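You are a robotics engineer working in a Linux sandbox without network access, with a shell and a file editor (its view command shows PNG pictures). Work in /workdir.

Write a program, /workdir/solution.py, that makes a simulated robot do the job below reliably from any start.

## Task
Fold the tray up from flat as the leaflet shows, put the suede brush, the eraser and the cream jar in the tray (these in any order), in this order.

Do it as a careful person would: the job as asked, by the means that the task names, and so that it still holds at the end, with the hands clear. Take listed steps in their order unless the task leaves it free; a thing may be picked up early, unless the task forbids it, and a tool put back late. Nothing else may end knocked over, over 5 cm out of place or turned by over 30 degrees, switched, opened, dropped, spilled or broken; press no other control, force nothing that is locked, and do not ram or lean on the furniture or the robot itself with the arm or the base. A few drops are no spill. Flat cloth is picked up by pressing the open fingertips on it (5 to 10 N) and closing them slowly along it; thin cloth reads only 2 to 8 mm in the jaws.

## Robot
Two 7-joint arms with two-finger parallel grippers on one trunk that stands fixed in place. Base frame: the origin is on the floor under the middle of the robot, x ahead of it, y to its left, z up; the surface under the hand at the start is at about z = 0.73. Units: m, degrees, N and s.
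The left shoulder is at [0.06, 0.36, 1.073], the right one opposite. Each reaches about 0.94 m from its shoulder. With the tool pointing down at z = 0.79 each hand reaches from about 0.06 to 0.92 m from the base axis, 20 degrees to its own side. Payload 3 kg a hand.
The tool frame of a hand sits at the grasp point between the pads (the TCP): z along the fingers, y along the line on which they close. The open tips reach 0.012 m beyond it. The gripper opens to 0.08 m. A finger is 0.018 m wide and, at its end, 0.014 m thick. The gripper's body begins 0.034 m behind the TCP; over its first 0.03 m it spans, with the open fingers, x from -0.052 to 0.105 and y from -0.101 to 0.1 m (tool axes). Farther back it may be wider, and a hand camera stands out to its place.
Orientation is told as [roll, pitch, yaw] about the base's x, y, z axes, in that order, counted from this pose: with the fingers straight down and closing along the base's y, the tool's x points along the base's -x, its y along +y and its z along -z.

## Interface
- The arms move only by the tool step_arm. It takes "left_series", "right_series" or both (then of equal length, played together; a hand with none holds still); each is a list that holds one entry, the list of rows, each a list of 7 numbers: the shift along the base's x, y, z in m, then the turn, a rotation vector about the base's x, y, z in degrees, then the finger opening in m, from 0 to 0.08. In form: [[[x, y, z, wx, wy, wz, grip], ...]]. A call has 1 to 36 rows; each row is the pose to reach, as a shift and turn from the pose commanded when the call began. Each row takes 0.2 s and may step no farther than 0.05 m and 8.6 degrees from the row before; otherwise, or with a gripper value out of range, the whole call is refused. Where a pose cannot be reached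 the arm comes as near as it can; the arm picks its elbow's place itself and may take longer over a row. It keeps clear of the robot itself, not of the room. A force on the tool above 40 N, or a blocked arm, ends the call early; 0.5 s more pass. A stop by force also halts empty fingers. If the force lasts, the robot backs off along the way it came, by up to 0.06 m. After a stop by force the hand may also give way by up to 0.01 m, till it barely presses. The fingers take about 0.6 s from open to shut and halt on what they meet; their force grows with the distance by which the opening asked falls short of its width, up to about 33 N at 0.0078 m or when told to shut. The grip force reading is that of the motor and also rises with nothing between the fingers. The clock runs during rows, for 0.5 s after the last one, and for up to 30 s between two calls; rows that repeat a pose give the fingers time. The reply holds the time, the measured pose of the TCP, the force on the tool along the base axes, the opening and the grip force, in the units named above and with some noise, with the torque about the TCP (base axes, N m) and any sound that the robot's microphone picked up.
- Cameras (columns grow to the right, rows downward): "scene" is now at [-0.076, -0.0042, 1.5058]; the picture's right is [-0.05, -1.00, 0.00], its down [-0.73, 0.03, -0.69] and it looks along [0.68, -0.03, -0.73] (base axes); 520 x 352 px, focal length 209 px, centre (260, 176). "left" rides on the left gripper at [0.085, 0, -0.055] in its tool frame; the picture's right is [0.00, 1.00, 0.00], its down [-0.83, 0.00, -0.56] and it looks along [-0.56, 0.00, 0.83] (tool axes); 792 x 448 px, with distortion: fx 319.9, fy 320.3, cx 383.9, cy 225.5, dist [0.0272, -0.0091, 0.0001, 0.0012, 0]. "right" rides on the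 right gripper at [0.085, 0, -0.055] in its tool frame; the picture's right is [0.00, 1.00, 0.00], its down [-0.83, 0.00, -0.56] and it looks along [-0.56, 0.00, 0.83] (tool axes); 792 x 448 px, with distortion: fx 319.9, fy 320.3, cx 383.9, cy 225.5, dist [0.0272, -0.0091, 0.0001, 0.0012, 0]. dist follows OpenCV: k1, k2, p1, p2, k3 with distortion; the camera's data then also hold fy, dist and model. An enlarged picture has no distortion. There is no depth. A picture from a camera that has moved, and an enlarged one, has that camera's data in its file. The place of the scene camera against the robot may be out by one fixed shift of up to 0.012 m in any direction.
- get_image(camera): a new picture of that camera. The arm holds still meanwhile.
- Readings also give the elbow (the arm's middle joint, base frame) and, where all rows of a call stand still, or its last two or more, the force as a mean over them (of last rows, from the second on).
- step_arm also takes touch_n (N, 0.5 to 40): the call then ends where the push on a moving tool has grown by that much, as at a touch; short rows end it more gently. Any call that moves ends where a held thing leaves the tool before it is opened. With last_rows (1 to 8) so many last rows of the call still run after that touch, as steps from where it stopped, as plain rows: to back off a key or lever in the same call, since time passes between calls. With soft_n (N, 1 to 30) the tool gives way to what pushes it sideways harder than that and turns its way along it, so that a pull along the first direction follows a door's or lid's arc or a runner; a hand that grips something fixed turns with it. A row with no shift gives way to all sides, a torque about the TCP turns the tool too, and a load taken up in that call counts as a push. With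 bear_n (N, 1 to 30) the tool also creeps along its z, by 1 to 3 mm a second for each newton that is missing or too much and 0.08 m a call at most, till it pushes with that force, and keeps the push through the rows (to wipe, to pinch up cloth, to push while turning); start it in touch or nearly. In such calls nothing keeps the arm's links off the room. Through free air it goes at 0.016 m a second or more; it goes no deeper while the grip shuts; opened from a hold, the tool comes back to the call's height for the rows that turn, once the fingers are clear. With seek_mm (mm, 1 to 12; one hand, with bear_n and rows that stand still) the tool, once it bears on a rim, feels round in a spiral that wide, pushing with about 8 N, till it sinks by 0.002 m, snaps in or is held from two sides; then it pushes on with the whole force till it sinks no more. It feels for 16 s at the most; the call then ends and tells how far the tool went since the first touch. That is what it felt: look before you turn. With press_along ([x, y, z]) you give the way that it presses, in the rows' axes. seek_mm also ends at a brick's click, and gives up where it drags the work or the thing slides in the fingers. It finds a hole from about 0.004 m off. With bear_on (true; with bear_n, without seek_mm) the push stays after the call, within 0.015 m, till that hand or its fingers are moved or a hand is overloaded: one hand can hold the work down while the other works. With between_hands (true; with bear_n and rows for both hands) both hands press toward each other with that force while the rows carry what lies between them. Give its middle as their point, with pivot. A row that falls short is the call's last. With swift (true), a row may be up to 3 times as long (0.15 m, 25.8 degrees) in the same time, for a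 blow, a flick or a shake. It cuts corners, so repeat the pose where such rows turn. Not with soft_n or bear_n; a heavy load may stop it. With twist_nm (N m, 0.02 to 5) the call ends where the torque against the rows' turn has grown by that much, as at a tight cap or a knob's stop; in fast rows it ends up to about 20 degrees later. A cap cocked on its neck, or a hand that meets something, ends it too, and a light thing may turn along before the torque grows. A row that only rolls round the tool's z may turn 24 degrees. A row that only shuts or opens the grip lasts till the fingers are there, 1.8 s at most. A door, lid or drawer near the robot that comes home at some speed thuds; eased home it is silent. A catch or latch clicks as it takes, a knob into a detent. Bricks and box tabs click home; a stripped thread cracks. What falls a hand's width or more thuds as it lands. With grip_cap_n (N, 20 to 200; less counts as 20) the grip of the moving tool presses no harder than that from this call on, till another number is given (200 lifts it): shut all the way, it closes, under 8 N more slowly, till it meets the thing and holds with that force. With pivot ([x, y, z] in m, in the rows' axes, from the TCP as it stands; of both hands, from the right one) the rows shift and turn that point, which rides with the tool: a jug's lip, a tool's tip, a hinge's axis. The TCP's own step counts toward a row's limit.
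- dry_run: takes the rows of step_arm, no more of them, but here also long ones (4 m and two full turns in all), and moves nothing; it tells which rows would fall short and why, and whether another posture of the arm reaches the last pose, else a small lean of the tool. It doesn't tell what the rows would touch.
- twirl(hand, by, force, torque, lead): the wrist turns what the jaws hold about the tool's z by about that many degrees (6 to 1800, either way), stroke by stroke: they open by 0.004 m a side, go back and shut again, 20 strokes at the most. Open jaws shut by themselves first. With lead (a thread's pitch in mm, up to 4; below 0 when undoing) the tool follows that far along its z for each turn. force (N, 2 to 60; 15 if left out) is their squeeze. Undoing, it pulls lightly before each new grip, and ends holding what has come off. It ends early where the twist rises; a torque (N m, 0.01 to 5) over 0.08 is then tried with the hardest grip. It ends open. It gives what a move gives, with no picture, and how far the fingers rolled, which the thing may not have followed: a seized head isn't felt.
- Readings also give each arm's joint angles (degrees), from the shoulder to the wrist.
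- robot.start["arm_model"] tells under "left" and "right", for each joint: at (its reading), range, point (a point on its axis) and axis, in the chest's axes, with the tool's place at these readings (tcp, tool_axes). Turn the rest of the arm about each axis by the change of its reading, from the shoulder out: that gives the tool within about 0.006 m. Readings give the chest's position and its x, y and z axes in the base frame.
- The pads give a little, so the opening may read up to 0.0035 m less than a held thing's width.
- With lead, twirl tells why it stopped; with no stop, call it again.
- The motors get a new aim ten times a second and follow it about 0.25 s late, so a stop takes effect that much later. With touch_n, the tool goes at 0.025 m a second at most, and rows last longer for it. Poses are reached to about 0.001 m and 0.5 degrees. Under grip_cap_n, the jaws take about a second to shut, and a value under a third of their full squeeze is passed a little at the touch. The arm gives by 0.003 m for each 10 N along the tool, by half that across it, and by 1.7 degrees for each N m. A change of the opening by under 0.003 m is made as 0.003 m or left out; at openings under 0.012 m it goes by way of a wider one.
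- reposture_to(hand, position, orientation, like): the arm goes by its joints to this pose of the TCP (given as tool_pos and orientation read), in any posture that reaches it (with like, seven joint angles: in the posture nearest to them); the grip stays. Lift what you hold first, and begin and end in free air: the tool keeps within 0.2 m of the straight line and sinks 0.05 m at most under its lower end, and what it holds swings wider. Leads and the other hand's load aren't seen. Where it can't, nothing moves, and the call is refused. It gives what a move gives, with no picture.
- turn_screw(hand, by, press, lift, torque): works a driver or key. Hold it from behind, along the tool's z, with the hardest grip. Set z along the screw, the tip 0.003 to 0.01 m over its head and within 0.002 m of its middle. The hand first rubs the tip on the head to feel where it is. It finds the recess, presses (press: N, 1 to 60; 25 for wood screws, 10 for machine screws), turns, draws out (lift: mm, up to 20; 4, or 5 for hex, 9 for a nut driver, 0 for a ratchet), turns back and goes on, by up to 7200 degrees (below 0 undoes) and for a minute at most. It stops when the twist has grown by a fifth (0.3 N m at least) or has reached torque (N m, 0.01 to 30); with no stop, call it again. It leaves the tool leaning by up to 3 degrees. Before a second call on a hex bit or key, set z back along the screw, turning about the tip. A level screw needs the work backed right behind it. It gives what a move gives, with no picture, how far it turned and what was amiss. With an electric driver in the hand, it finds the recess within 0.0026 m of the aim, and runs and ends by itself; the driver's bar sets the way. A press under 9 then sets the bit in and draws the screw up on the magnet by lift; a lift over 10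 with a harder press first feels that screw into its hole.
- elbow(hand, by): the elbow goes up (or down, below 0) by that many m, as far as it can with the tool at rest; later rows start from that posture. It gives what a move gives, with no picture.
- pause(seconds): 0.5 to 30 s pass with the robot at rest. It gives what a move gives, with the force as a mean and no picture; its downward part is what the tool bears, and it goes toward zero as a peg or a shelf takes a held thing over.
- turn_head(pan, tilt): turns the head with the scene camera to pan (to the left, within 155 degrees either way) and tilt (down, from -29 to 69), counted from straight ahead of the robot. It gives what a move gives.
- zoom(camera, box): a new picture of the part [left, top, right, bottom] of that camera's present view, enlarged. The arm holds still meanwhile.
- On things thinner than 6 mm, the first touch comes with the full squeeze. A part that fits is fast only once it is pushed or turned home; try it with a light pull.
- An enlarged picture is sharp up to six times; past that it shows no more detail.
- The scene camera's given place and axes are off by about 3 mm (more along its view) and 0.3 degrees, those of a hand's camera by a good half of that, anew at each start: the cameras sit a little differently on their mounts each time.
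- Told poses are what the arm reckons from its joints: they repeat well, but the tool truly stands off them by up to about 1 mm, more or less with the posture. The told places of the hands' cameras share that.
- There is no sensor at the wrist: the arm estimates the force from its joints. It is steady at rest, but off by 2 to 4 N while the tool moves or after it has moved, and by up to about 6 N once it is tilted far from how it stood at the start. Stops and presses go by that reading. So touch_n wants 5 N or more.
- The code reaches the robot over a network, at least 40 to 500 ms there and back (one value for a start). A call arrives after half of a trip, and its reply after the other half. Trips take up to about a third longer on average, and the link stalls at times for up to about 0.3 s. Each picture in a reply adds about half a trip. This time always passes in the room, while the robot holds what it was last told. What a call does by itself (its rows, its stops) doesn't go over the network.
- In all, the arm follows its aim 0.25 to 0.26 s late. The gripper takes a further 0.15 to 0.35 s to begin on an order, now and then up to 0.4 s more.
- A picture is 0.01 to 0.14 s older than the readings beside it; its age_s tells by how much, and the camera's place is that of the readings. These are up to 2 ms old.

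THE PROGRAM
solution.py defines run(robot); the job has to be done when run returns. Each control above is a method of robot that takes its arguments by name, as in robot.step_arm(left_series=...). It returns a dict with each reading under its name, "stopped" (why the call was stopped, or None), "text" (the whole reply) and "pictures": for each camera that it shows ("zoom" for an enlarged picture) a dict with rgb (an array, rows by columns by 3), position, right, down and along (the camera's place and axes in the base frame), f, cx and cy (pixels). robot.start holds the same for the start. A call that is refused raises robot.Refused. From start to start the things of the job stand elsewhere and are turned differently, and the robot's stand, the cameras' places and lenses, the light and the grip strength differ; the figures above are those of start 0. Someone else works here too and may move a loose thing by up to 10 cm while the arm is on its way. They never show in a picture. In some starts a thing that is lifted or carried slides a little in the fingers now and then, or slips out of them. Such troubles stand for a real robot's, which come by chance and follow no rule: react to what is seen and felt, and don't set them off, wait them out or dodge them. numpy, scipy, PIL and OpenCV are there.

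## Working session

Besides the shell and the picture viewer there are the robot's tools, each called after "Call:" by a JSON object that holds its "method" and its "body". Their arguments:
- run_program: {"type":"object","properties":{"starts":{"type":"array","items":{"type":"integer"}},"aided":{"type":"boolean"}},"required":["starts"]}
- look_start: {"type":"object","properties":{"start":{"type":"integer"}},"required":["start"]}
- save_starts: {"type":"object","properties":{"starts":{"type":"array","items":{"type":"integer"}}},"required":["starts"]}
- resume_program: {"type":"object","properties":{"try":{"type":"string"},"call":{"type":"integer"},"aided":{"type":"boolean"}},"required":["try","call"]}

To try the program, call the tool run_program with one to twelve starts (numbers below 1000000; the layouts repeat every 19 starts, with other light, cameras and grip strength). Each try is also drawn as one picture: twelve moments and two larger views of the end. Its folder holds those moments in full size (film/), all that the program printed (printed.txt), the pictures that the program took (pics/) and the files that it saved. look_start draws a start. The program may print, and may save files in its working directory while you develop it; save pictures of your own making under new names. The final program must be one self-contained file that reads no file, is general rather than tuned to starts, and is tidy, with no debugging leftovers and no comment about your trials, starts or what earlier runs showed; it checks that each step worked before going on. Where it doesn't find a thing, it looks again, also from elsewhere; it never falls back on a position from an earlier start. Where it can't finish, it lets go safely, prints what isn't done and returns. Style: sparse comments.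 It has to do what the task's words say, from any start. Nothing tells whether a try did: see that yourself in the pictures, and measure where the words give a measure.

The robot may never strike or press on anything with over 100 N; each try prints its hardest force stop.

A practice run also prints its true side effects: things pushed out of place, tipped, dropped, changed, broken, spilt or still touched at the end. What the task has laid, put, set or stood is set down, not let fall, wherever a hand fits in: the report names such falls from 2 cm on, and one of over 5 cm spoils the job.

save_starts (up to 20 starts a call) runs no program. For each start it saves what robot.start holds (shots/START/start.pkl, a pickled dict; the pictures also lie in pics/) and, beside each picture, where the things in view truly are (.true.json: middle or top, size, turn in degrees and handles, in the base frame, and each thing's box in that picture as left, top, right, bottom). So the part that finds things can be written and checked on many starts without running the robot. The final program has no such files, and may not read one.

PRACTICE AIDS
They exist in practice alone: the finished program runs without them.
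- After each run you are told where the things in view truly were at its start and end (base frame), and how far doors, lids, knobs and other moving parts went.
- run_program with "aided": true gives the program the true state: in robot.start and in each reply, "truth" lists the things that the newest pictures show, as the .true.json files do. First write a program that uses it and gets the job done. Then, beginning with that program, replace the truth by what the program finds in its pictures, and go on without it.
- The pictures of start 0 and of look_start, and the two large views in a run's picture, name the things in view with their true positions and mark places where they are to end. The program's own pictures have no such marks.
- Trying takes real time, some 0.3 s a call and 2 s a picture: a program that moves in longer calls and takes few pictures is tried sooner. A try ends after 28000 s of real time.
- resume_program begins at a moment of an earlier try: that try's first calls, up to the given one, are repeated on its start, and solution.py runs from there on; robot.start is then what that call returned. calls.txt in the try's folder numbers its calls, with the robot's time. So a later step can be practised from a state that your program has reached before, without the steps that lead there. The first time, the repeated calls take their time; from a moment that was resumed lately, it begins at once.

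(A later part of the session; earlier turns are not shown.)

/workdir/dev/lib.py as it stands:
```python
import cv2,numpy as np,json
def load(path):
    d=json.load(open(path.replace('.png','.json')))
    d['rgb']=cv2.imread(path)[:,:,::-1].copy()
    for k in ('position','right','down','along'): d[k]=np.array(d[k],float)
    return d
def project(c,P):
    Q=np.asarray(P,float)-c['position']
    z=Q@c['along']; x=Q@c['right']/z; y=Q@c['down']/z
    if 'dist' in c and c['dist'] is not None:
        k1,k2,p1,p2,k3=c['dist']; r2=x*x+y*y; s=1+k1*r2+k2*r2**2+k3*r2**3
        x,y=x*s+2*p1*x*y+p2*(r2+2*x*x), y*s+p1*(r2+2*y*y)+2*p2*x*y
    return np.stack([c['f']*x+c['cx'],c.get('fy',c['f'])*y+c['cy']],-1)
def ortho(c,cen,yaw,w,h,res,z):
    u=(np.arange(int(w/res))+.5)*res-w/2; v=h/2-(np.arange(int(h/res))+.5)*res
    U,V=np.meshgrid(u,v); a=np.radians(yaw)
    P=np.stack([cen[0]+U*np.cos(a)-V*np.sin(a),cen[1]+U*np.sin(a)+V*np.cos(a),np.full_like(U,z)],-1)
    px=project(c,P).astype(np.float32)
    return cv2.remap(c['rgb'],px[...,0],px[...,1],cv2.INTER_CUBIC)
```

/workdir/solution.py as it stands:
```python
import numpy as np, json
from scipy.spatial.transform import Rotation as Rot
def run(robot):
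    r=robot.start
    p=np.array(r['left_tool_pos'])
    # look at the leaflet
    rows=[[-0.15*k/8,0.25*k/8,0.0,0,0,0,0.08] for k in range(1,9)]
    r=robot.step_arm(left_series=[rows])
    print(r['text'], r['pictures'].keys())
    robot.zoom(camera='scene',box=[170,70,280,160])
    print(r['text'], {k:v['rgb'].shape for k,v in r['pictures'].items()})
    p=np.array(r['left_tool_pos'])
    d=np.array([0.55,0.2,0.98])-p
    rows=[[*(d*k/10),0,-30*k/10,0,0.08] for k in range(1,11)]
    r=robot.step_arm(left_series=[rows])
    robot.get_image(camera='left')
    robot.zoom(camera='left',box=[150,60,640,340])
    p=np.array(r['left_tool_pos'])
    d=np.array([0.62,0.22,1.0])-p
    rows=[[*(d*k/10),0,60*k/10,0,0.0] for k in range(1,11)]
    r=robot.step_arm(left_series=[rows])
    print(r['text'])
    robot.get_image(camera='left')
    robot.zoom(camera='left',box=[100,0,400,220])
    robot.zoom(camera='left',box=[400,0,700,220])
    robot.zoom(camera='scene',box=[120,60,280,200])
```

View /workdir/dev/t.png

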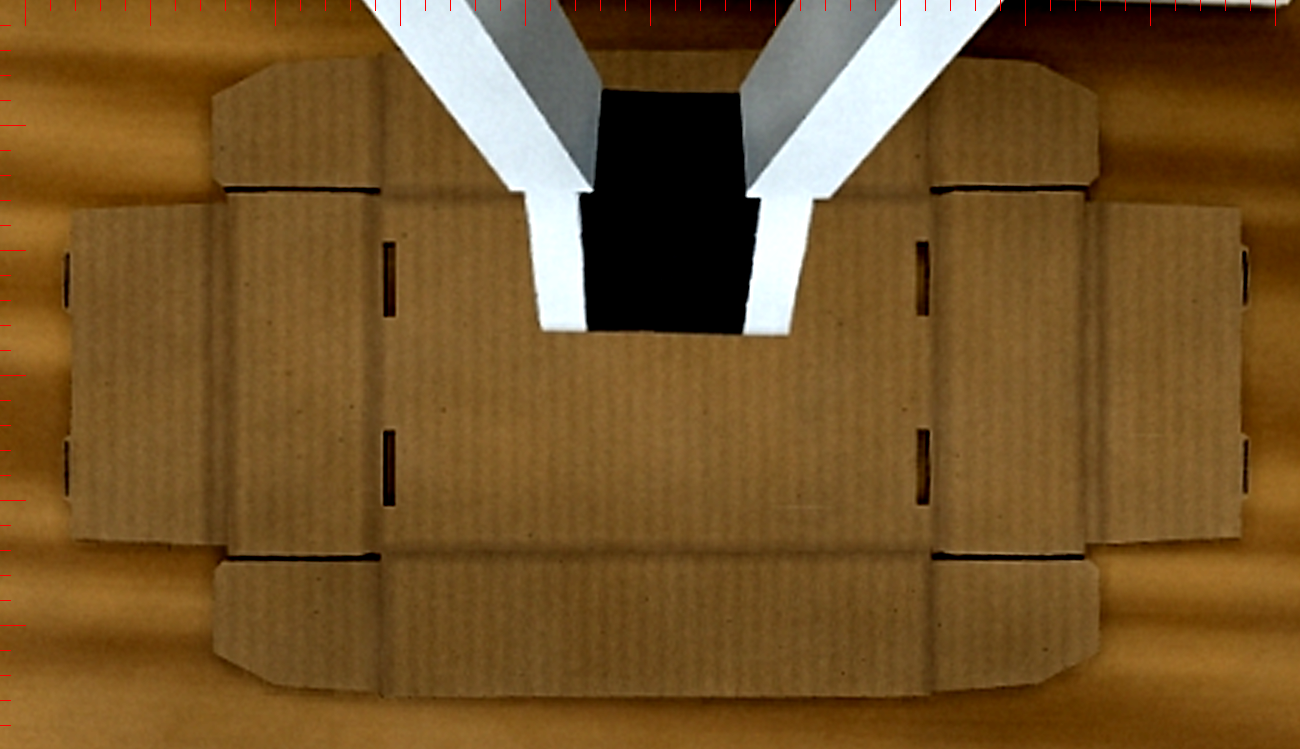

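View /workdir/dev/t2.png

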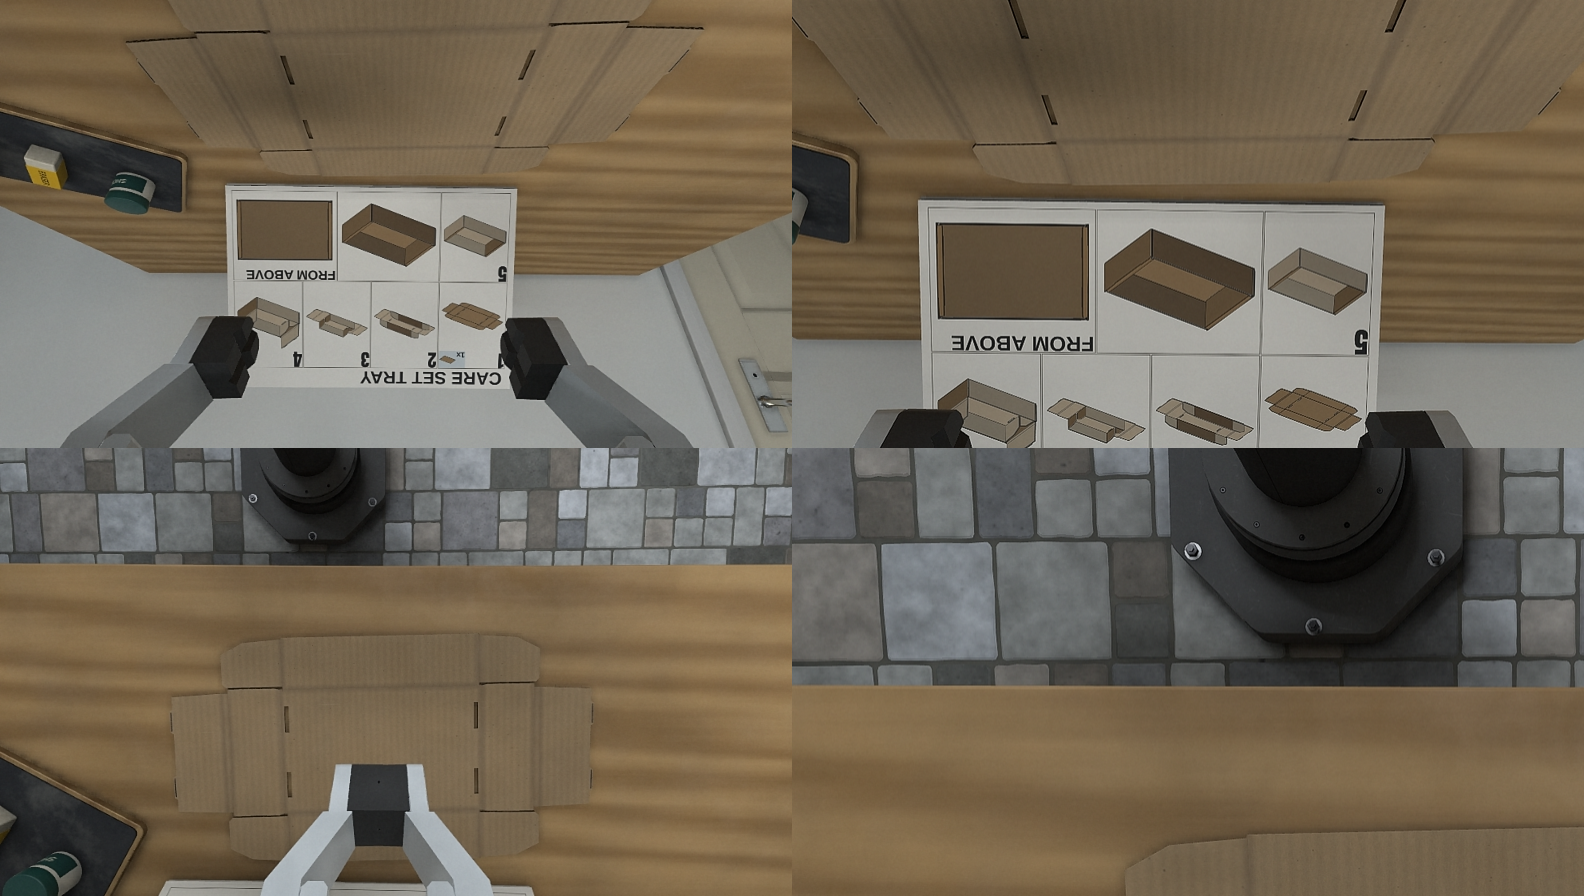

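```bash
cd /workdir
cat > dev/base.py <<'E'
import numpy as np, json
from scipy.spatial.transform import Rotation as Rot
DOWN=np.diag([-1.,1,-1])
def rot(v): return Rot.from_rotvec(np.radians(np.asarray(v,float))).as_matrix()
def rpy(a): return Rot.from_euler('xyz',a,degrees=True).as_matrix()@DOWN
def unit(v): v=np.asarray(v,float); return v/np.linalg.norm(v)
Z=np.array([0,0,1.])
class Bot:
    def __init__(s,robot):
        s.robot=robot; s.r=robot.start; s.T={}
        s.cmd={h:[np.array(s.r[h+'_tool_pos']),rpy(s.r[h+'_orientation']),min(0.08,max(0,s.r[h+'_gripper_width']))] for h in('left','right')}
        for h in s.cmd:
            if s.cmd[h][2]>0.079: s.cmd[h][2]=0.08
            if s.cmd[h][2]<0.001: s.cmd[h][2]=0.0
        s.note(s.r)
    def note(s,r):
        for t in r.get('truth') or []: s.T[t['name']]=t
        return r
    def pose(s,h): return np.array(s.r[h+'_tool_pos']),rpy(s.r[h+'_orientation'])
    def force(s,h): return np.array(s.r[h+'_wrist_force'])
    def dense(s,h,way,step,turn):
        p,R,g=s.cmd[h]; out=[]
        for w in way:
            q,Q,gg=[a if a is not None else b for a,b in zip((list(w)+[None,None])[:3],(p,R,g))]
            q=np.asarray(q,float); rv=Rot.from_matrix(Q@R.T).as_rotvec(degrees=True)
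            n=max(1,int(np.ceil(max(np.linalg.norm(q-p)/step,np.linalg.norm(rv)/turn)-1e-6)))
            out+=[(p+(q-p)*k/n,rot(rv*k/n)@R,g+(gg-g)*k/n) for k in range(1,n+1)]
            p,R,g=q,Q,gg
        return out
    def go(s,left=None,right=None,step=0.04,turn=8,**kw):
        P={h:s.dense(h,w,step,turn) for h,w in(('left',left),('right',right)) if w}
        n=max(map(len,P.values()))
        for h in P: P[h]+=[P[h][-1]]*(n-len(P[h]))
        for i in range(0,n,36):
            a={}
            for h in P:
                p,R,_=s.cmd[h]
                a[h+'_series']=[[[*map(float,q-p),*map(float,Rot.from_matrix(Q@R.T).as_rotvec(degrees=True)),float(np.clip(g,0,0.08))] for q,Q,g in P[h][i:i+36]]]
            s.r=s.note(s.robot.step_arm(**a,**kw))
            for h in P: s.cmd[h]=list(P[h][i:i+36][-1])
            if s.r['stopped'] or 'bear_n' in kw or 'soft_n' in kw:
                for h in P: s.cmd[h][:2]=s.pose(h)
            if s.r['stopped']: print('  STOP',s.r['stopped']); break
        for h in P:
            e=np.linalg.norm(s.pose(h)[0]-s.cmd[h][0])
            if e>0.004: print('  off',h,np.round(s.pose(h)[0]-s.cmd[h][0],4),s.extra())
        return s.r
    def extra(s):
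        return [l for l in s.r['text'].split('\n') if not l.startswith(('time','left_','right_','chest','head','left joints','right joints'))]
    def pic(s,c): return s.note(s.robot.get_image(camera=c))['pictures'][c]
    def zoomat(s,P,half=50):
        c=s.robot.start['pictures']['scene']; Q=np.asarray(P)-c['position']; z=Q@c['along']
        x=c['cx']+c['f']*(Q@c['right'])/z; y=c['cy']+c['f']*(Q@c['down'])/z
        return s.note(s.robot.zoom(camera='scene',box=[int(x-half),int(y-half*.677),int(x+half),int(y+half*.677)]))
    def angles(s):
        return ' '.join('%s=%.0f'%(''.join(w[0] for w in n.split()[1:]),t['now']) for n,t in sorted(s.T.items()) if 'now' in t and abs(t['now'])>0.5)
    def log(s,tag,*hs):
        t=s.T.get('tray',{})
        print(tag,'t=%.0f'%s.r['time'],*['%s p%s F%s w%.4f'%(h[0],np.round(s.pose(h)[0],4),s.force(h),s.r[h+'_gripper_width']) for h in hs],'|',s.angles(),'| tray',t.get('centre'),t.get('yaw'),t.get('tilt'),s.extra() or '')
E
cat > dev/e1.py <<'E'
def run(robot):
    b=Bot(robot)
    # right camera looks along +y at the left hand
    cam=np.array([0.5,-0.12,1.0]); 
    al=np.array([0,1.,0]); dn=np.array([0,0,1.]); rt=np.cross(dn,al)
    C=np.array([[0,1,0],[-.83,0,-.56],[-.56,0,.83]]); C=C/np.linalg.norm(C,axis=1)[:,None]
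    R=np.array([rt,dn,al]).T@C
    print(R)
    b.go(left=[([0.5,0.25,0.97],DOWN,0.08)],right=[(cam-R@[0.085,0,-0.055]+[0,-0.1,0],R,0.08)])
    b.log('a','left','right')
    b.pic('right')
    b.robot.zoom(camera='right',box=[234,120,534,290])
    b.go(left=[([0.5,0.25,0.97],rot([0,0,-90])@DOWN,0.03)])
    b.log('a','left','right')
    b.pic('right')
    b.robot.zoom(camera='right',box=[234,120,534,290])
    b.robot.zoom(camera='right',box=[324,170,444,260])
    b.go(left=[([0.5,0.25,1.0],rot([-90,0,0])@rot([0,0,-90])@DOWN,0.08)])
    b.log('a','left','right')
    b.robot.zoom(camera='right',box=[234,130,534,300])
E
cat dev/base.py dev/e1.py > solution.py
```

```text
(no output)
```

Call:
{"method": "run_program", "body": {"starts": [11], "aided": true}}

```text
start 11: the program ran to its end; ended at 10 s after 9 calls; force stops 0; side effects: none; picture: runs/004_start11/film.png
truly, at the start (base frame, m): tray middle [0.686, 0.22, 0.731], turned -89.0 degrees; suede brush middle [0.738, -0.285, 0.755], turned -26.0 degrees; tray inside top [0.69, 0.22, 0.733], turned -89.0 degrees; eraser middle [0.778, -0.215, 0.75], turned -37.0 degrees; cream jar middle [0.821, -0.139, 0.76], turned -30.0 degrees; tray front wall middle [0.586, 0.217, 0.731], turned to 0.0 degrees (shut 90.0, open 0.0); tray left front ear middle [0.584, 0.359, 0.731], turned to 0.0 degrees (shut 90.0, open 0.0); tray left outer wall middle [0.683, 0.362, 0.731], turned to 0.0 degrees (shut 90.0, open 0.0); tray left wall top middle [0.682, 0.395, 0.731], turned to 0.0 degrees (shut 90.0, open 0.0); tray right front ear middle [0.591, 0.075, 0.731], turned to 0.0 degrees (shut 90.0, open 0.0); tray left inner wall middle [0.681, 0.426, 0.731], turned to 0.0 degrees (shut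 90.0, open 0.0); tray right outer wall middle [0.69, 0.077, 0.731], turned to 0.0 degrees (shut 90.0, open 0.0); tray back wall middle [0.787, 0.222, 0.731], turned to 0.0 degrees (shut 90.0, open 0.0); tray left back ear middle [0.782, 0.364, 0.731], turned to 0.0 degrees (shut 90.0, open 0.0); tray right wall top middle [0.691, 0.045, 0.731], turned to 0.0 degrees (shut 90.0, open 0.0); small black work board middle [0.775, -0.219, 0.735], turned -30.0 degrees
truly, at the end (base frame, m): tray middle [0.686, 0.22, 0.731], turned -89.0 degrees; suede brush middle [0.738, -0.285, 0.755], turned -26.0 degrees; tray inside top [0.69, 0.22, 0.733], turned -89.0 degrees; eraser middle [0.778, -0.215, 0.75], turned -37.0 degrees; cream jar middle [0.821, -0.139, 0.76], turned -30.0 degrees; tray front wall middle [0.586, 0.217, 0.731], turned to 0.0 degrees (shut 90.0, open 0.0); tray left front ear middle [0.584, 0.359, 0.731], turned to 0.0 degrees (shut 90.0, open 0.0); tray right front ear middle [0.591, 0.075, 0.731], turned to 0.0 degrees (shut 90.0, open 0.0); tray left outer wall middle [0.683, 0.362, 0.731], turned to 0.0 degrees (shut 90.0, open 0.0); tray left wall top middle [0.682, 0.395, 0.731], turned to 0.0 degrees (shut 90.0, open 0.0); tray left inner wall middle [0.681, 0.426, 0.731], turned to 0.0 degrees (shut 90.0, open 0.0); tray right outer wall middle [0.69, 0.077, 0.731], turned to 0.0 degrees (shut 90.0, open 0.0); tray right wall top middle [0.691, 0.045, 0.731], turned to 0.0 degrees (shut 90.0, open 0.0); tray right inner wall middle [0.692, 0.013, 0.731], turned to 0.0 degrees (shut 90.0, open 0.0); tray back wall middle [0.787, 0.222, 0.731], turned to 0.0 degrees (shut 90.0, open 0.0); tray left back ear middle [0.782, 0.364, 0.731], turned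 to 0.0 degrees (shut 90.0, open 0.0)
truly, parts that move: tray front wall turns from 90 (shut) to 0 (open) degrees: 0 at the start, 0 to 0 on the way, 0 at the end; tray left front ear turns from 90 (shut) to 0 (open) degrees: 0 at the start, 0 to 0 on the way, 0 at the end; tray left outer wall turns from 90 (shut) to 0 (open) degrees: 0 at the start, 0 to 0 on the way, 0 at the end; tray left wall top turns from 90 (shut) to 0 (open) degrees: 0 at the start, 0 to 0 on the way, 0 at the end; tray right front ear turns from 90 (shut) to 0 (open) degrees: 0 at the start, 0 to 0 on the way, 0 at the end; tray left inner wall turns from 90 (shut) to 0 (open) degrees: 0 at the start, 0 to 0 on the way, 0 at the end; tray right outer wall turns from 90 (shut) to 0 (open) degrees: 0 at the start, 0 to 0 on the way, 0 at the end; tray back wall turns from 90 (shut) to 0 (open) degrees: 0 at the start, 0 to 0 on the way, 0 at the end
[[ 0.         -1.          0.        ]
 [-0.55930131  0.          0.82896444]
 [-0.82896444  0.         -0.55930131]]
a t=3 l p[0.4998 0.2496 0.9698] F[ 0.1 -0.6  0.1] w0.0800 r p[ 0.5    -0.1273  1.0403] F[-0.2 -0.4  0.1] w0.0800 |  | tray [0.686, 0.22, 0.731] -89.0 0 
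a t=6 l p[0.4997 0.2498 0.9697] F[ 0.2 -0.3 -2.2] w0.0304 r p[ 0.4999 -0.1276  1.0402] F[-0.2 -0.5  0.4] w0.0800 |  | tray [0.686, 0.22, 0.731] -89.0 0 
a t=10 l p[0.5007 0.2497 1.0003] F[-4.7 -2.9 -1. ] w0.0800 r p[ 0.4999 -0.1276  1.0403] F[-0.3 -0.4  0.4] w0.0800 |  | tray [0.686, 0.22, 0.731] -89.0 0
```

```bash
cd /workdir; ls runs/004_start11/pics; python3 -c "
import sys,glob; sys.path.insert(0,'dev')
from lib import *
fs=sorted(glob.glob('runs/004_start11/pics/*zoom.png'))
out=[]
for f,y,zc,res in zip(fs,[0.22,0.25,0.241,0.25],[1.02,1.02,0.985,1.0],[.0004,.0004,.00015,.0004]):
    c=load(f)
    U,V=np.meshgrid((np.arange(750)-375)*res,(275-np.arange(550))*res)
    px=project(c,np.stack([0.5+U,y+0*U,zc+V],-1)).astype(np.float32)
    o=cv2.remap(c['rgb'],px[...,0],px[...,1],cv2.INTER_CUBIC)
    z0=0.97 if zc!=1.0 else 1.0
    for k in range(-15,16):
        x=int(375+k*.01/res); yy=int(275-(z0+k*.01-zc)/res); L=12 if k%5 else 30
        cv2.line(o,(x,549),(x,549-L),(255,0,0),1); cv2.line(o,(0,yy),(L,yy),(255,0,0),1)
    cv2.drawMarker(o,(375,int(275-(z0-zc)/res)),(0,255,0))
    out.append(o)
cv2.imwrite('dev/t.png',np.vstack([np.hstack(out[:2]),np.hstack(out[2:])])[:,:,::-1])
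"
```

```text
000_left.json
000_left.png
000_right.json
000_right.png
000_scene.json
000_scene.png
002_right.json
002_right.png
003_zoom.json
003_zoom.png
006_right.json
006_right.png
007_zoom.json
007_zoom.png
008_zoom.json
008_zoom.png
010_zoom.json
010_zoom.png
```

View /workdir/dev/t.png

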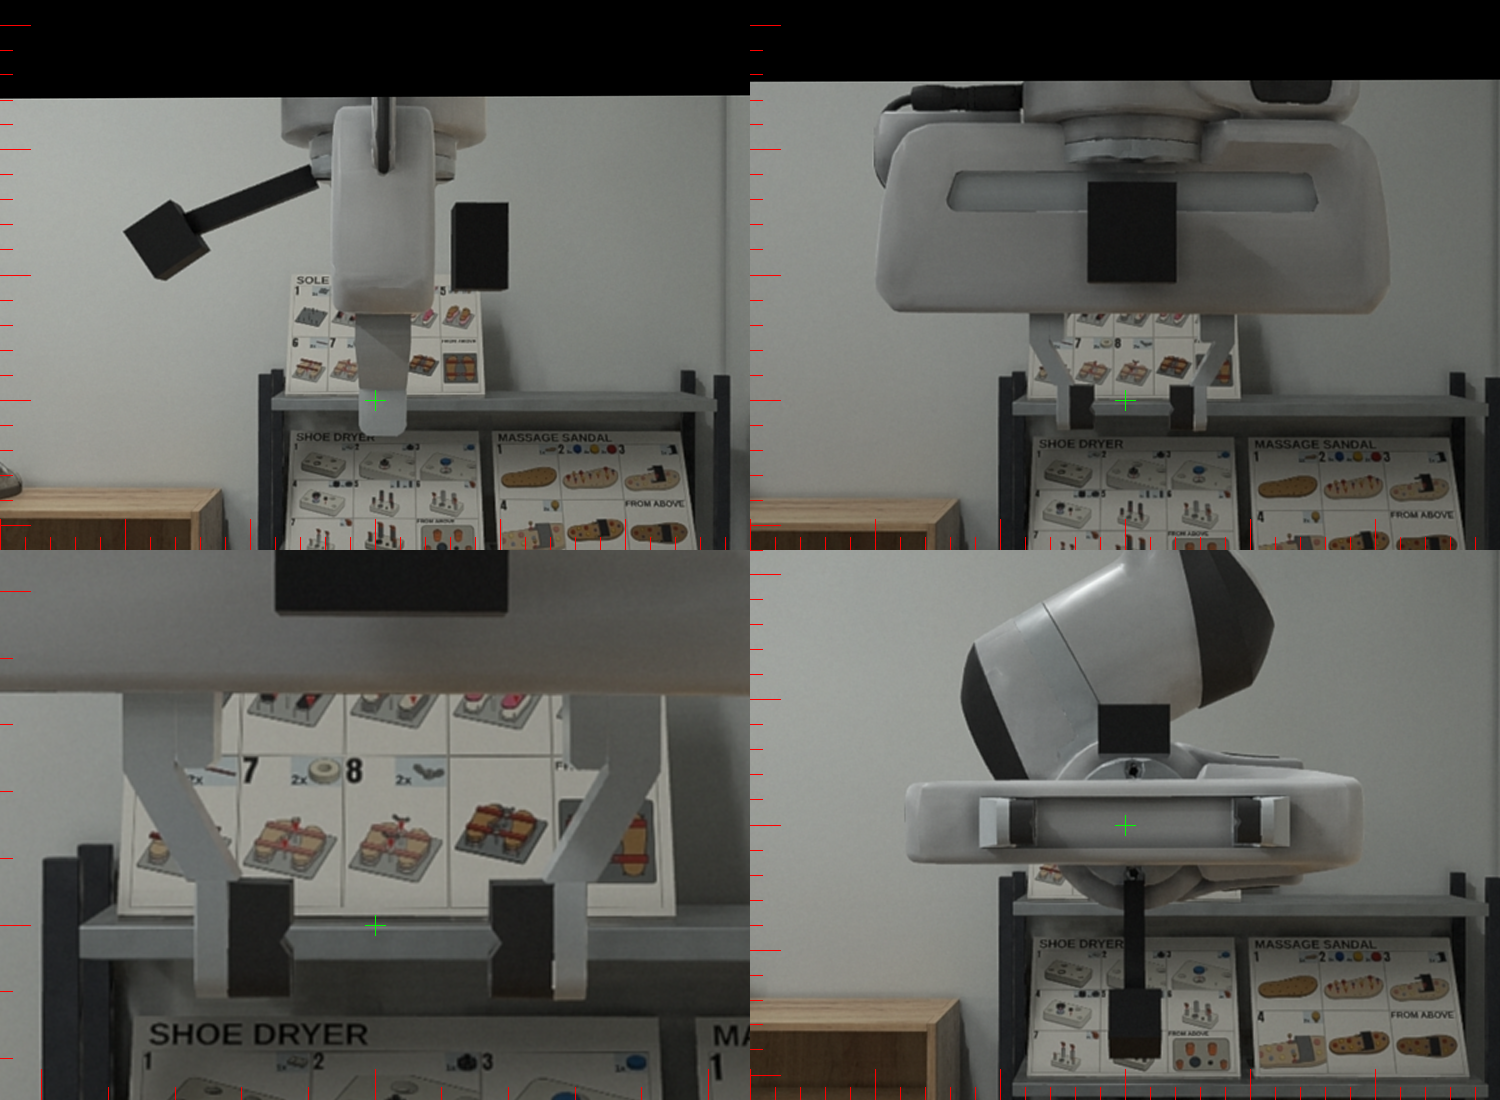

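```bash
cd /workdir
cat >> dev/base.py <<'E'
    def frame(s):
        t=s.T['tray']; a=(t['yaw']%180)-90
        s.c=np.array([*t['centre'][:2],0.73]); s.F=rot([0,0,a])
    def P(s,x,y,z): return s.c+s.F@[x,y,z]
    def R(s,yaw=0,rx=0,ry=0): return s.F@rot([rx,0,0])@rot([0,ry,0])@rot([0,0,yaw])@DOWN
    def at(s,xyz,R,g,pt=(0,0,0.012)): return (s.P(*xyz)-R@np.array(pt),R,g)
    def see(s,tag,*hs,half=40):
        s.zoomat(s.c+[0,0,0.03],half); s.log(tag,*hs)
E
cat > dev/e2.py <<'E'
def run(robot):
    b=Bot(robot); b.frame()
    RL=b.R(-90,rx=-20); RR=b.R(90,ry=-4)
    print(RL,RR)
    pt=(0,0.04*np.sign(-RR[0,1]),0.012)
    b.go(left=[b.at((0.045,0.09,0.1),RL,0)],right=[b.at((-0.135,-0.07,0.1),RR,0.08,pt)])
    b.go(left=[b.at((0.045,0.09,0.02),RL,0)],right=[b.at((-0.135,-0.07,0.015),RR,0.08,pt)])
    b.see('pre','left','right')
    b.go(left=[b.at((0.045,0.09,-0.005),RL,0)],step=0.002,touch_n=8)
    b.log('touchL','left')
    b.go(right=[b.at((-0.135,-0.07,-0.005),RR,0.08,pt)],step=0.002,touch_n=5)
    b.log('touchR','right'); p,R=b.pose('right'); print(p+R@pt)
    b.go(right=[b.at((-0.135,-0.07,0.0013),RR,0.08,pt)])
    b.see('r','left','right')
    b.go(right=[b.at((-0.1285,-0.07,0.0013),RR,0.08,pt)],step=0.002)
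    b.see('push','left','right')
    for th in (5,10,20,30,45,60,75,90,105):
        a=np.radians(th); L=0.057
        b.go(right=[b.at((-0.0715-L*np.cos(a)-0.0015*np.sin(a),-0.07,0.0013+(L-0.008*th/90)*np.sin(a)),RR,0.08,pt)],step=0.003)
        b.see('th%d'%th,'left','right')
    b.go(right=[b.at((-0.135,-0.07,0.06),RR,0.08,pt),b.at((-0.135,-0.07,0.1),RR,0.08,pt)],step=0.01)
    b.see('rel','left','right')
    robot.pause(seconds=5)
    b.see('rel5','left','right')
    robot.pause(seconds=30)
    b.see('rel35','left','right')
E
cat dev/base.py dev/e2.py > solution.py
```

```text
(no output)
```

Call:
{"method": "run_program", "body": {"starts": [11], "aided": true}}

```text
start 11: the program ran to its end; ended at 65 s after 33 calls; force stops 0; side effects: care tray is still touched; picture: runs/005_start11/film.png
truly, at the start (base frame, m): tray middle [0.686, 0.22, 0.731], turned -89.0 degrees; suede brush middle [0.738, -0.285, 0.755], turned -26.0 degrees; tray inside top [0.69, 0.22, 0.733], turned -89.0 degrees; eraser middle [0.778, -0.215, 0.75], turned -37.0 degrees; cream jar middle [0.821, -0.139, 0.76], turned -30.0 degrees; tray front wall middle [0.586, 0.217, 0.731], turned to 0.0 degrees (shut 90.0, open 0.0); tray left front ear middle [0.584, 0.359, 0.731], turned to 0.0 degrees (shut 90.0, open 0.0); tray left outer wall middle [0.683, 0.362, 0.731], turned to 0.0 degrees (shut 90.0, open 0.0); tray left wall top middle [0.682, 0.395, 0.731], turned to 0.0 degrees (shut 90.0, open 0.0); tray right front ear middle [0.591, 0.075, 0.731], turned to 0.0 degrees (shut 90.0, open 0.0); tray left inner wall middle [0.681, 0.426, 0.731], turned to 0.0 degrees (shut 90.0, open 0.0); tray right outer wall middle [0.69, 0.077, 0.731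], turned to 0.0 degrees (shut 90.0, open 0.0); tray back wall middle [0.787, 0.222, 0.731], turned to 0.0 degrees (shut 90.0, open 0.0); tray left back ear middle [0.782, 0.364, 0.731], turned to 0.0 degrees (shut 90.0, open 0.0); tray right wall top middle [0.691, 0.045, 0.731], turned to 0.0 degrees (shut 90.0, open 0.0); small black work board middle [0.775, -0.219, 0.735], turned -30.0 degrees
truly, at the end (base frame, m): tray middle [0.687, 0.22, 0.731], turned -89.0 degrees; tray inside top [0.691, 0.22, 0.733], turned -89.0 degrees; eraser middle [0.778, -0.215, 0.75], turned -37.0 degrees; cream jar middle [0.821, -0.139, 0.76], turned -30.0 degrees; tray left outer wall middle [0.684, 0.362, 0.731], turned to -0.0 degrees (shut 90.0, open 0.0); tray left back ear middle [0.783, 0.364, 0.731], turned to 0.0 degrees (shut 90.0, open 0.0); tray left wall top middle [0.683, 0.395, 0.731], turned to -0.0 degrees (shut 90.0, open 0.0); tray back wall middle [0.788, 0.222, 0.731], turned to -0.0 degrees (shut 90.0, open 0.0); tray left inner wall middle [0.683, 0.427, 0.731], turned to 0.0 degrees (shut 90.0, open 0.0); tray front wall middle [0.587, 0.218, 0.731], turned to -0.0 degrees (shut 90.0, open 0.0); tray right front ear middle [0.591, 0.076, 0.731], turned to 0.0 degrees (shut 90.0, open 0.0); tray left front ear middle [0.585, 0.36, 0.731], turned to 0.0 degrees (shut 90.0, open 0.0); tray right outer wall middle [0.69, 0.077, 0.731], turned to -0.0 degrees (shut 90.0, open 0.0); tray right wall top middle [0.691, 0.045, 0.731], turned to -0.0 degrees (shut 90.0, open 0.0); tray right inner wall middle [0.692, 0.013, 0.731], turned to 0.0 degrees (shut 90.0, open 0.0); tray right back ear middle [0.789, 0.08, 0.731], turned to -0.0 degrees (shut 90.0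, open 0.0)
truly, parts that move: tray front wall turns from 90 (shut) to 0 (open) degrees: 0 at the start, 0 to 0 on the way, -0 at the end; tray left front ear turns from 90 (shut) to 0 (open) degrees: 0 at the start, 0 to 0 on the way, 0 at the end; tray left outer wall turns from 90 (shut) to 0 (open) degrees: 0 at the start, 0 to 0 on the way, -0 at the end; tray left wall top turns from 90 (shut) to 0 (open) degrees: 0 at the start, 0 to 0 on the way, -0 at the end; tray right front ear turns from 90 (shut) to 0 (open) degrees: 0 at the start, 0 to 0 on the way, 0 at the end; tray left inner wall turns from 90 (shut) to 0 (open) degrees: 0 at the start, 0 to 0 on the way, 0 at the end; tray right outer wall turns from 90 (shut) to 0 (open) degrees: 0 at the start, 0 to 0 on the way, -0 at the end; tray back wall turns from 90 (shut) to 0 (open) degrees: 0 at the start, 0 to 0 on the way, -0 at the end
 row's line, as far along as the tool got
touchR t=10 r p[0.5915 0.1483 0.7457] F[-1.  -0.8  3.1] w0.0800 |  | tray [0.687, 0.22, 0.731] -89.0 0 ["stopped in row 10 (right hand): the force on the tool changed by as much as was asked; the commanded pose now lies on the row's line, as far along as the tool got"]
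[0.55241552 0.14757519 0.7310072 ]
r t=10 l p[0.7297 0.3147 0.7473] F[-1.2 -0.2  0.6] w0.0000 r p[0.5916 0.1484 0.7457] F[-0.9 -0.5  2.8] w0.0800 |  | tray [0.687, 0.22, 0.731] -89.0 0 
push t=12 l p[0.7297 0.3147 0.7473] F[-1.2 -0.3  0.8] w0.0000 r p[0.5977 0.1481 0.7457] F[-1.3 -0.6  2.2] w0.0800 |  | tray [0.687, 0.22, 0.731] -89.0 0 
th5 t=13 l p[0.7297 0.3147 0.7474] F[-2.2 -0.1  3.1] w0.0000 r p[0.5976 0.1484 0.7508] F[-0.8 -1.   1.8] w0.0800 |  | tray [0.687, 0.22, 0.731] -89.0 0 
th10 t=14 l p[0.7297 0.3147 0.7474] F[-0.9 -0.3  0.4] w0.0000 r p[0.5979 0.1485 0.7554] F[-1.4 -1.2  0.9] w0.0800 |  | tray [0.687, 0.22, 0.731] -89.0 0 
th20 t=15 l p[0.7297 0.3147 0.7474] F[-1.3 -0.4  1. ] w0.0000 r p[0.6004 0.1479 0.7648] F[-1.5 -0.8 -0.7] w0.0800 |  | tray [0.687, 0.22, 0.731] -89.0 0 
th30 t=17 l p[0.7297 0.3147 0.7474] F[-0.8 -0.3  0.4] w0.0000 r p[0.6052 0.148  0.7729] F[-0.7  0.3 -1.2] w0.0800 |  | tray [0.687, 0.22, 0.731] -89.0 0 
th45 t=18 l p[0.7297 0.3147 0.7473] F[-1.2 -0.3  0.8] w0.0000 r p[0.6131 0.1482 0.7827] F[ 0.4 -0.2 -1.9] w0.0800 |  | tray [0.687, 0.22, 0.731] -89.0 0 
th60 t=20 l p[0.7297 0.3147 0.7473] F[-1.1 -0.3  0.6] w0.0000 r p[0.6248 0.1482 0.7902] F[-0.3 -0.2 -0.3] w0.0800 |  | tray [0.687, 0.22, 0.731] -89.0 0 
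th75 t=22 l p[0.7298 0.3147 0.7474] F[-1.  -0.2  0.4] w0.0000 r p[0.6387 0.1483 0.7943] F[ 0.7 -0.3  1. ] w0.0800 |  | tray [0.687, 0.22, 0.731] -89.0 0 
th90 t=23 l p[0.7297 0.3147 0.7474] F[-1.3 -0.2  0.7] w0.0000 r p[0.6529 0.1487 0.7949] F[-0.5 -0.3  0.7] w0.0800 |  | tray [0.687, 0.22, 0.731] -89.0 0 
th105 t=25 l p[0.7297 0.3147 0.7474] F[-1.1 -0.3  0.2] w0.0000 r p[0.6679 0.1496 0.7919] F[-0.8 -0.1  2.2] w0.0800 |  | tray [0.687, 0.22, 0.731] -89.0 0 
rel t=28 l p[0.7297 0.3147 0.7473] F[-1.  -0.2  0.4] w0.0000 r p[0.5917 0.1481 0.8447] F[ 0.2 -0.9 -0.3] w0.0800 |  | tray [0.687, 0.22, 0.731] -89.0 0 
rel5 t=28 l p[0.7297 0.3147 0.7473] F[-1.  -0.2  0.4] w0.0000 r p[0.5917 0.1481 0.8447] F[ 0.2 -0.9 -0.3] w0.0800 |  | tray [0.687, 0.22, 0.731] -89.0 0 
rel35 t=28 l p[0.7297 0.3147 0.7473] F[-1.  -0.2  0.4] w0.0000 r p[0.5917 0.1481 0.8447] F[ 0.2 -0.9 -0.3] w0.0800 |  | tray [0.687, 0.22, 0.731] -89.0 0
```

```bash
cd /workdir; python3 - <<'E'
s=open('dev/base.py').read()
s=s.replace("DOWN=np.diag","import builtins\ndef print(*a):\n    with open('log.txt','a') as f: builtins.print(*a,file=f)\nDOWN=np.diag",1)
s=s.replace("print('  STOP',s.r['stopped'])","print('  STOP',s.r['stopped'][:90])").replace("s.extra() or '')","[l[:100] for l in s.extra() if not l.startswith('stopped')] or '')")
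open('dev/base.py','w').write(s)
s=open('dev/e2.py').read()
s=s.replace("    b.log('touchL','left')\n","    b.log('touchL','left')\n    b.go(left=[b.at((0.045,0.09,-0.001),RL,0)]); b.log('pressL','left')\n").replace("    print(RL,RR)\n","")
s=s.replace("0.0013","0.0005").replace("-0.1285","-0.128")
open('dev/e2.py','w').write(s)
E
cat dev/base.py dev/e2.py > solution.py; cat > dev/last.sh <<'E'
d=$(ls -d runs/*/ | tail -1); echo $d; cat $(find $d -name log.txt)
E
chmod +x dev/last.sh
```

```text
(no output)
```

Call:
{"method": "run_program", "body": {"starts": [11], "aided": true}}

```text
start 11: the program ran to its end; ended at 65 s after 34 calls; force stops 0; side effects: care tray is still touched; picture: runs/006_start11/film.png
truly, at the start (base frame, m): tray middle [0.686, 0.22, 0.731], turned -89.0 degrees; suede brush middle [0.738, -0.285, 0.755], turned -26.0 degrees; tray inside top [0.69, 0.22, 0.733], turned -89.0 degrees; eraser middle [0.778, -0.215, 0.75], turned -37.0 degrees; cream jar middle [0.821, -0.139, 0.76], turned -30.0 degrees; tray front wall middle [0.586, 0.217, 0.731], turned to 0.0 degrees (shut 90.0, open 0.0); tray left front ear middle [0.584, 0.359, 0.731], turned to 0.0 degrees (shut 90.0, open 0.0); tray left outer wall middle [0.683, 0.362, 0.731], turned to 0.0 degrees (shut 90.0, open 0.0); tray left wall top middle [0.682, 0.395, 0.731], turned to 0.0 degrees (shut 90.0, open 0.0); tray right front ear middle [0.591, 0.075, 0.731], turned to 0.0 degrees (shut 90.0, open 0.0); tray left inner wall middle [0.681, 0.426, 0.731], turned to 0.0 degrees (shut 90.0, open 0.0); tray right outer wall middle [0.69, 0.077, 0.731], turned to 0.0 degrees (shut 90.0, open 0.0); tray back wall middle [0.787, 0.222, 0.731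], turned to 0.0 degrees (shut 90.0, open 0.0); tray left back ear middle [0.782, 0.364, 0.731], turned to 0.0 degrees (shut 90.0, open 0.0); tray right wall top middle [0.691, 0.045, 0.731], turned to 0.0 degrees (shut 90.0, open 0.0); small black work board middle [0.775, -0.219, 0.735], turned -30.0 degrees
truly, at the end (base frame, m): tray middle [0.688, 0.22, 0.731], turned -89.0 degrees; tray inside top [0.692, 0.22, 0.733], turned -89.0 degrees; eraser middle [0.778, -0.215, 0.75], turned -37.0 degrees; cream jar middle [0.821, -0.139, 0.76], turned -30.0 degrees; tray left outer wall middle [0.684, 0.362, 0.731], turned to 0.0 degrees (shut 90.0, open 0.0); tray left back ear middle [0.783, 0.364, 0.732], turned to 0.0 degrees (shut 90.0, open 0.0); tray left wall top middle [0.683, 0.395, 0.732], turned to -0.0 degrees (shut 90.0, open 0.0); tray back wall middle [0.788, 0.222, 0.732], turned to 0.0 degrees (shut 90.0, open 0.0); tray left inner wall middle [0.683, 0.427, 0.732], turned to 0.0 degrees (shut 90.0, open 0.0); tray front wall middle [0.587, 0.218, 0.732], turned to 0.0 degrees (shut 90.0, open 0.0); tray right front ear middle [0.592, 0.076, 0.732], turned to -0.0 degrees (shut 90.0, open 0.0); tray left front ear middle [0.585, 0.36, 0.732], turned to -0.0 degrees (shut 90.0, open 0.0); tray right outer wall middle [0.691, 0.078, 0.731], turned to -0.0 degrees (shut 90.0, open 0.0); tray right wall top middle [0.692, 0.045, 0.731], turned to 0.0 degrees (shut 90.0, open 0.0); tray right inner wall middle [0.692, 0.013, 0.731], turned to 0.0 degrees (shut 90.0, open 0.0); tray right back ear middle [0.79, 0.08, 0.732], turned to -0.0 degrees (shut 90.0, open 0.0)
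truly, parts that move: tray front wall turns from 90 (shut) to 0 (open) degrees: 0 at the start, 0 to 0 on the way, 0 at the end; tray left front ear turns from 90 (shut) to 0 (open) degrees: 0 at the start, 0 to 0 on the way, -0 at the end; tray left outer wall turns from 90 (shut) to 0 (open) degrees: 0 at the start, 0 to 0 on the way, 0 at the end; tray left wall top turns from 90 (shut) to 0 (open) degrees: 0 at the start, 0 to 0 on the way, -0 at the end; tray right front ear turns from 90 (shut) to 0 (open) degrees: 0 at the start, 0 to 0 on the way, -0 at the end; tray left inner wall turns from 90 (shut) to 0 (open) degrees: 0 at the start, 0 to 0 on the way, 0 at the end; tray right outer wall turns from 90 (shut) to 0 (open) degrees: 0 at the start, 0 to 0 on the way, -0 at the end; tray back wall turns from 90 (shut) to 0 (open) degrees: 0 at the start, 0 to 0 on the way, 0 at the end
```

```bash
cd /workdir; dev/last.sh
```

```text
runs/006_start11/
pre t=4 l p[0.7293 0.3144 0.7615] F[-1.7 -0.4 -0.9] w0.0000 r p[0.592  0.1486 0.7603] F[ 0.1 -0.5  2.4] w0.0800 |  | tray [0.686, 0.22, 0.731] -89.0 0 
  STOP stopped in row 11 (left hand): the force on the tool changed by as much as was asked; the 
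touchL t=7 l p[0.7296 0.3146 0.7477] F[-0.4  0.2 -0.6] w0.0000 |  | tray [0.687, 0.22, 0.731] -89.0 0 
  off left [ 0.0007 -0.0003  0.0071] []
pressL t=8 l p[0.7301 0.3146 0.7474] F[-4.9 -0.6 15.3] w0.0000 |  | tray [0.687, 0.22, 0.731] -89.0 0 
  STOP stopped in row 10 (right hand): the force on the tool changed by as much as was asked; the
touchR t=10 r p[0.5914 0.1482 0.7456] F[-0.6 -0.2  3.1] w0.0800 |  | tray [0.687, 0.22, 0.731] -89.0 0 
[0.55234221 0.14742428 0.73083899]
r t=11 l p[0.73   0.3145 0.7476] F[ 1.2 -1.3  3.2] w0.0000 r p[0.5914 0.1484 0.7456] F[-0.2 -0.2  3.9] w0.0800 |  | tray [0.687, 0.22, 0.731] -89.0 0 
push t=13 l p[0.73   0.3145 0.7476] F[ 1.9 -1.5  2.9] w0.0000 r p[0.5971 0.1485 0.7453] F[-2.6  0.2  4.6] w0.0800 |  | tray [0.687, 0.22, 0.731] -89.0 0 
th5 t=14 l p[0.73   0.3145 0.7476] F[ 1.7 -1.5  3.4] w0.0000 r p[0.5987 0.1481 0.7506] F[-1.   1.   1.5] w0.0800 |  | tray [0.687, 0.22, 0.731] -89.0 0 
th10 t=15 l p[0.73   0.3145 0.7476] F[ 1.9 -1.6  3.2] w0.0000 r p[0.5985 0.1481 0.755 ] F[-1.2  0.7  0.7] w0.0800 |  | tray [0.687, 0.22, 0.731] -89.0 0 
th20 t=16 l p[0.73   0.3145 0.7476] F[ 2.1 -1.6  2.6] w0.0000 r p[0.6009 0.1483 0.7635] F[-0.9  0.3  0.2] w0.0800 |  | tray [0.687, 0.22, 0.731] -89.0 0 
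th30 t=18 l p[0.73   0.3145 0.7476] F[ 1.8 -1.4  3.3] w0.0000 r p[0.6044 0.1484 0.7727] F[-1.   0.  -0.6] w0.0800 |  | tray [0.687, 0.22, 0.731] -89.0 0 
th45 t=19 l p[0.73   0.3145 0.7476] F[ 1.8 -1.5  3.2] w0.0000 r p[0.6135 0.1483 0.7816] F[ 0.3  0.5 -0.5] w0.0800 |  | tray [0.687, 0.22, 0.731] -89.0 0 
th60 t=21 l p[0.73   0.3145 0.7476] F[ 2.1 -1.5  2.8] w0.0000 r p[0.6252 0.1487 0.7904] F[0.9 0.9 0.1] w0.0800 |  | tray [0.687, 0.22, 0.731] -89.0 0 
th75 t=22 l p[0.73   0.3145 0.7476] F[ 1.8 -1.6  3.2] w0.0000 r p[0.6385 0.1491 0.7933] F[1.2 0.2 0.2] w0.0800 |  | tray [0.687, 0.22, 0.731] -89.0 0 
th90 t=24 l p[0.73   0.3145 0.7476] F[ 1.5 -1.6  3.3] w0.0000 r p[0.6529 0.1492 0.7938] F[ 0.6 -1.1  0.6] w0.0800 |  | tray [0.687, 0.22, 0.731] -89.0 0 
th105 t=26 l p[0.7299 0.3146 0.7476] F[ 1.6 -2.2  3. ] w0.0000 r p[0.6677 0.1496 0.7912] F[0.7 0.  0.9] w0.0800 |  | tray [0.687, 0.22, 0.731] -89.0 0 
rel t=29 l p[0.7299 0.3146 0.7476] F[ 1.8 -2.3  2.6] w0.0000 r p[0.5919 0.1485 0.8446] F[ 0.  -1.8  0.8] w0.0800 |  | tray [0.687, 0.22, 0.731] -89.0 0 
rel5 t=29 l p[0.7299 0.3146 0.7476] F[ 1.8 -2.3  2.6] w0.0000 r p[0.5919 0.1485 0.8446] F[ 0.  -1.8  0.8] w0.0800 |  | tray [0.687, 0.22, 0.731] -89.0 0 
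rel35 t=29 l p[0.7299 0.3146 0.7476] F[ 1.8 -2.3  2.6] w0.0000 r p[0.5919 0.1485 0.8446] F[ 0.  -1.8  0.8] w0.0800 |  | tray [0.688, 0.22, 0.731] -89.0 0 
```

```bash
cd /workdir; cat > dev/e2.py <<'E'
def run(robot):
    b=Bot(robot); b.frame()
    RL=b.R(-90,rx=-20); RR=b.R(90,ry=-4)
    pt=(0,0.04*np.sign(-RR[0,1]),0.012)
    b.go(left=[b.at((0.045,0.09,0.1),RL,0)],right=[b.at((-0.135,-0.07,0.1),RR,0.08,pt)])
    b.go(left=[b.at((0.045,0.09,0.009),RL,0)],right=[b.at((-0.135,-0.07,0.015),RR,0.08,pt)])
    b.go(left=[b.at((0.045,0.09,0.009),RL,0)]*5,bear_n=15,bear_on=True,press_along=[0,0,-1])
    b.log('pressL','left')
    b.go(right=[b.at((-0.135,-0.07,0.0005),RR,0.08,pt)],step=0.003)
    b.see('r','left','right')
    b.go(right=[b.at((-0.1265,-0.07,0.0005),RR,0.08,pt)],step=0.002)
    b.see('push','left','right')
    robot.zoom(camera='right',box=[440,280,680,416]);robot.zoom(camera='right',box=[90,280,330,416])
    for th in (5,10,20,30,45,60,75,90,105):
        a=np.radians(th); L=0.055
        b.go(right=[b.at((-0.0715-L*np.cos(a)-0.0015*np.sin(a),-0.07,0.0005+(L-0.008*th/90)*np.sin(a)),RR,0.08,pt)],step=0.003)
        b.see('th%d'%th,'left','right')
    b.go(right=[b.at((-0.135,-0.07,0.06),RR,0.08,pt),b.at((-0.135,-0.07,0.1),RR,0.08,pt)],step=0.01)
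    b.see('rel','left','right')
    robot.pause(seconds=5)
    b.see('rel5','left','right')
    robot.pause(seconds=30)
    b.see('rel35','left','right')
E
cat dev/base.py dev/e2.py > solution.py
```

```text
(no output)
```

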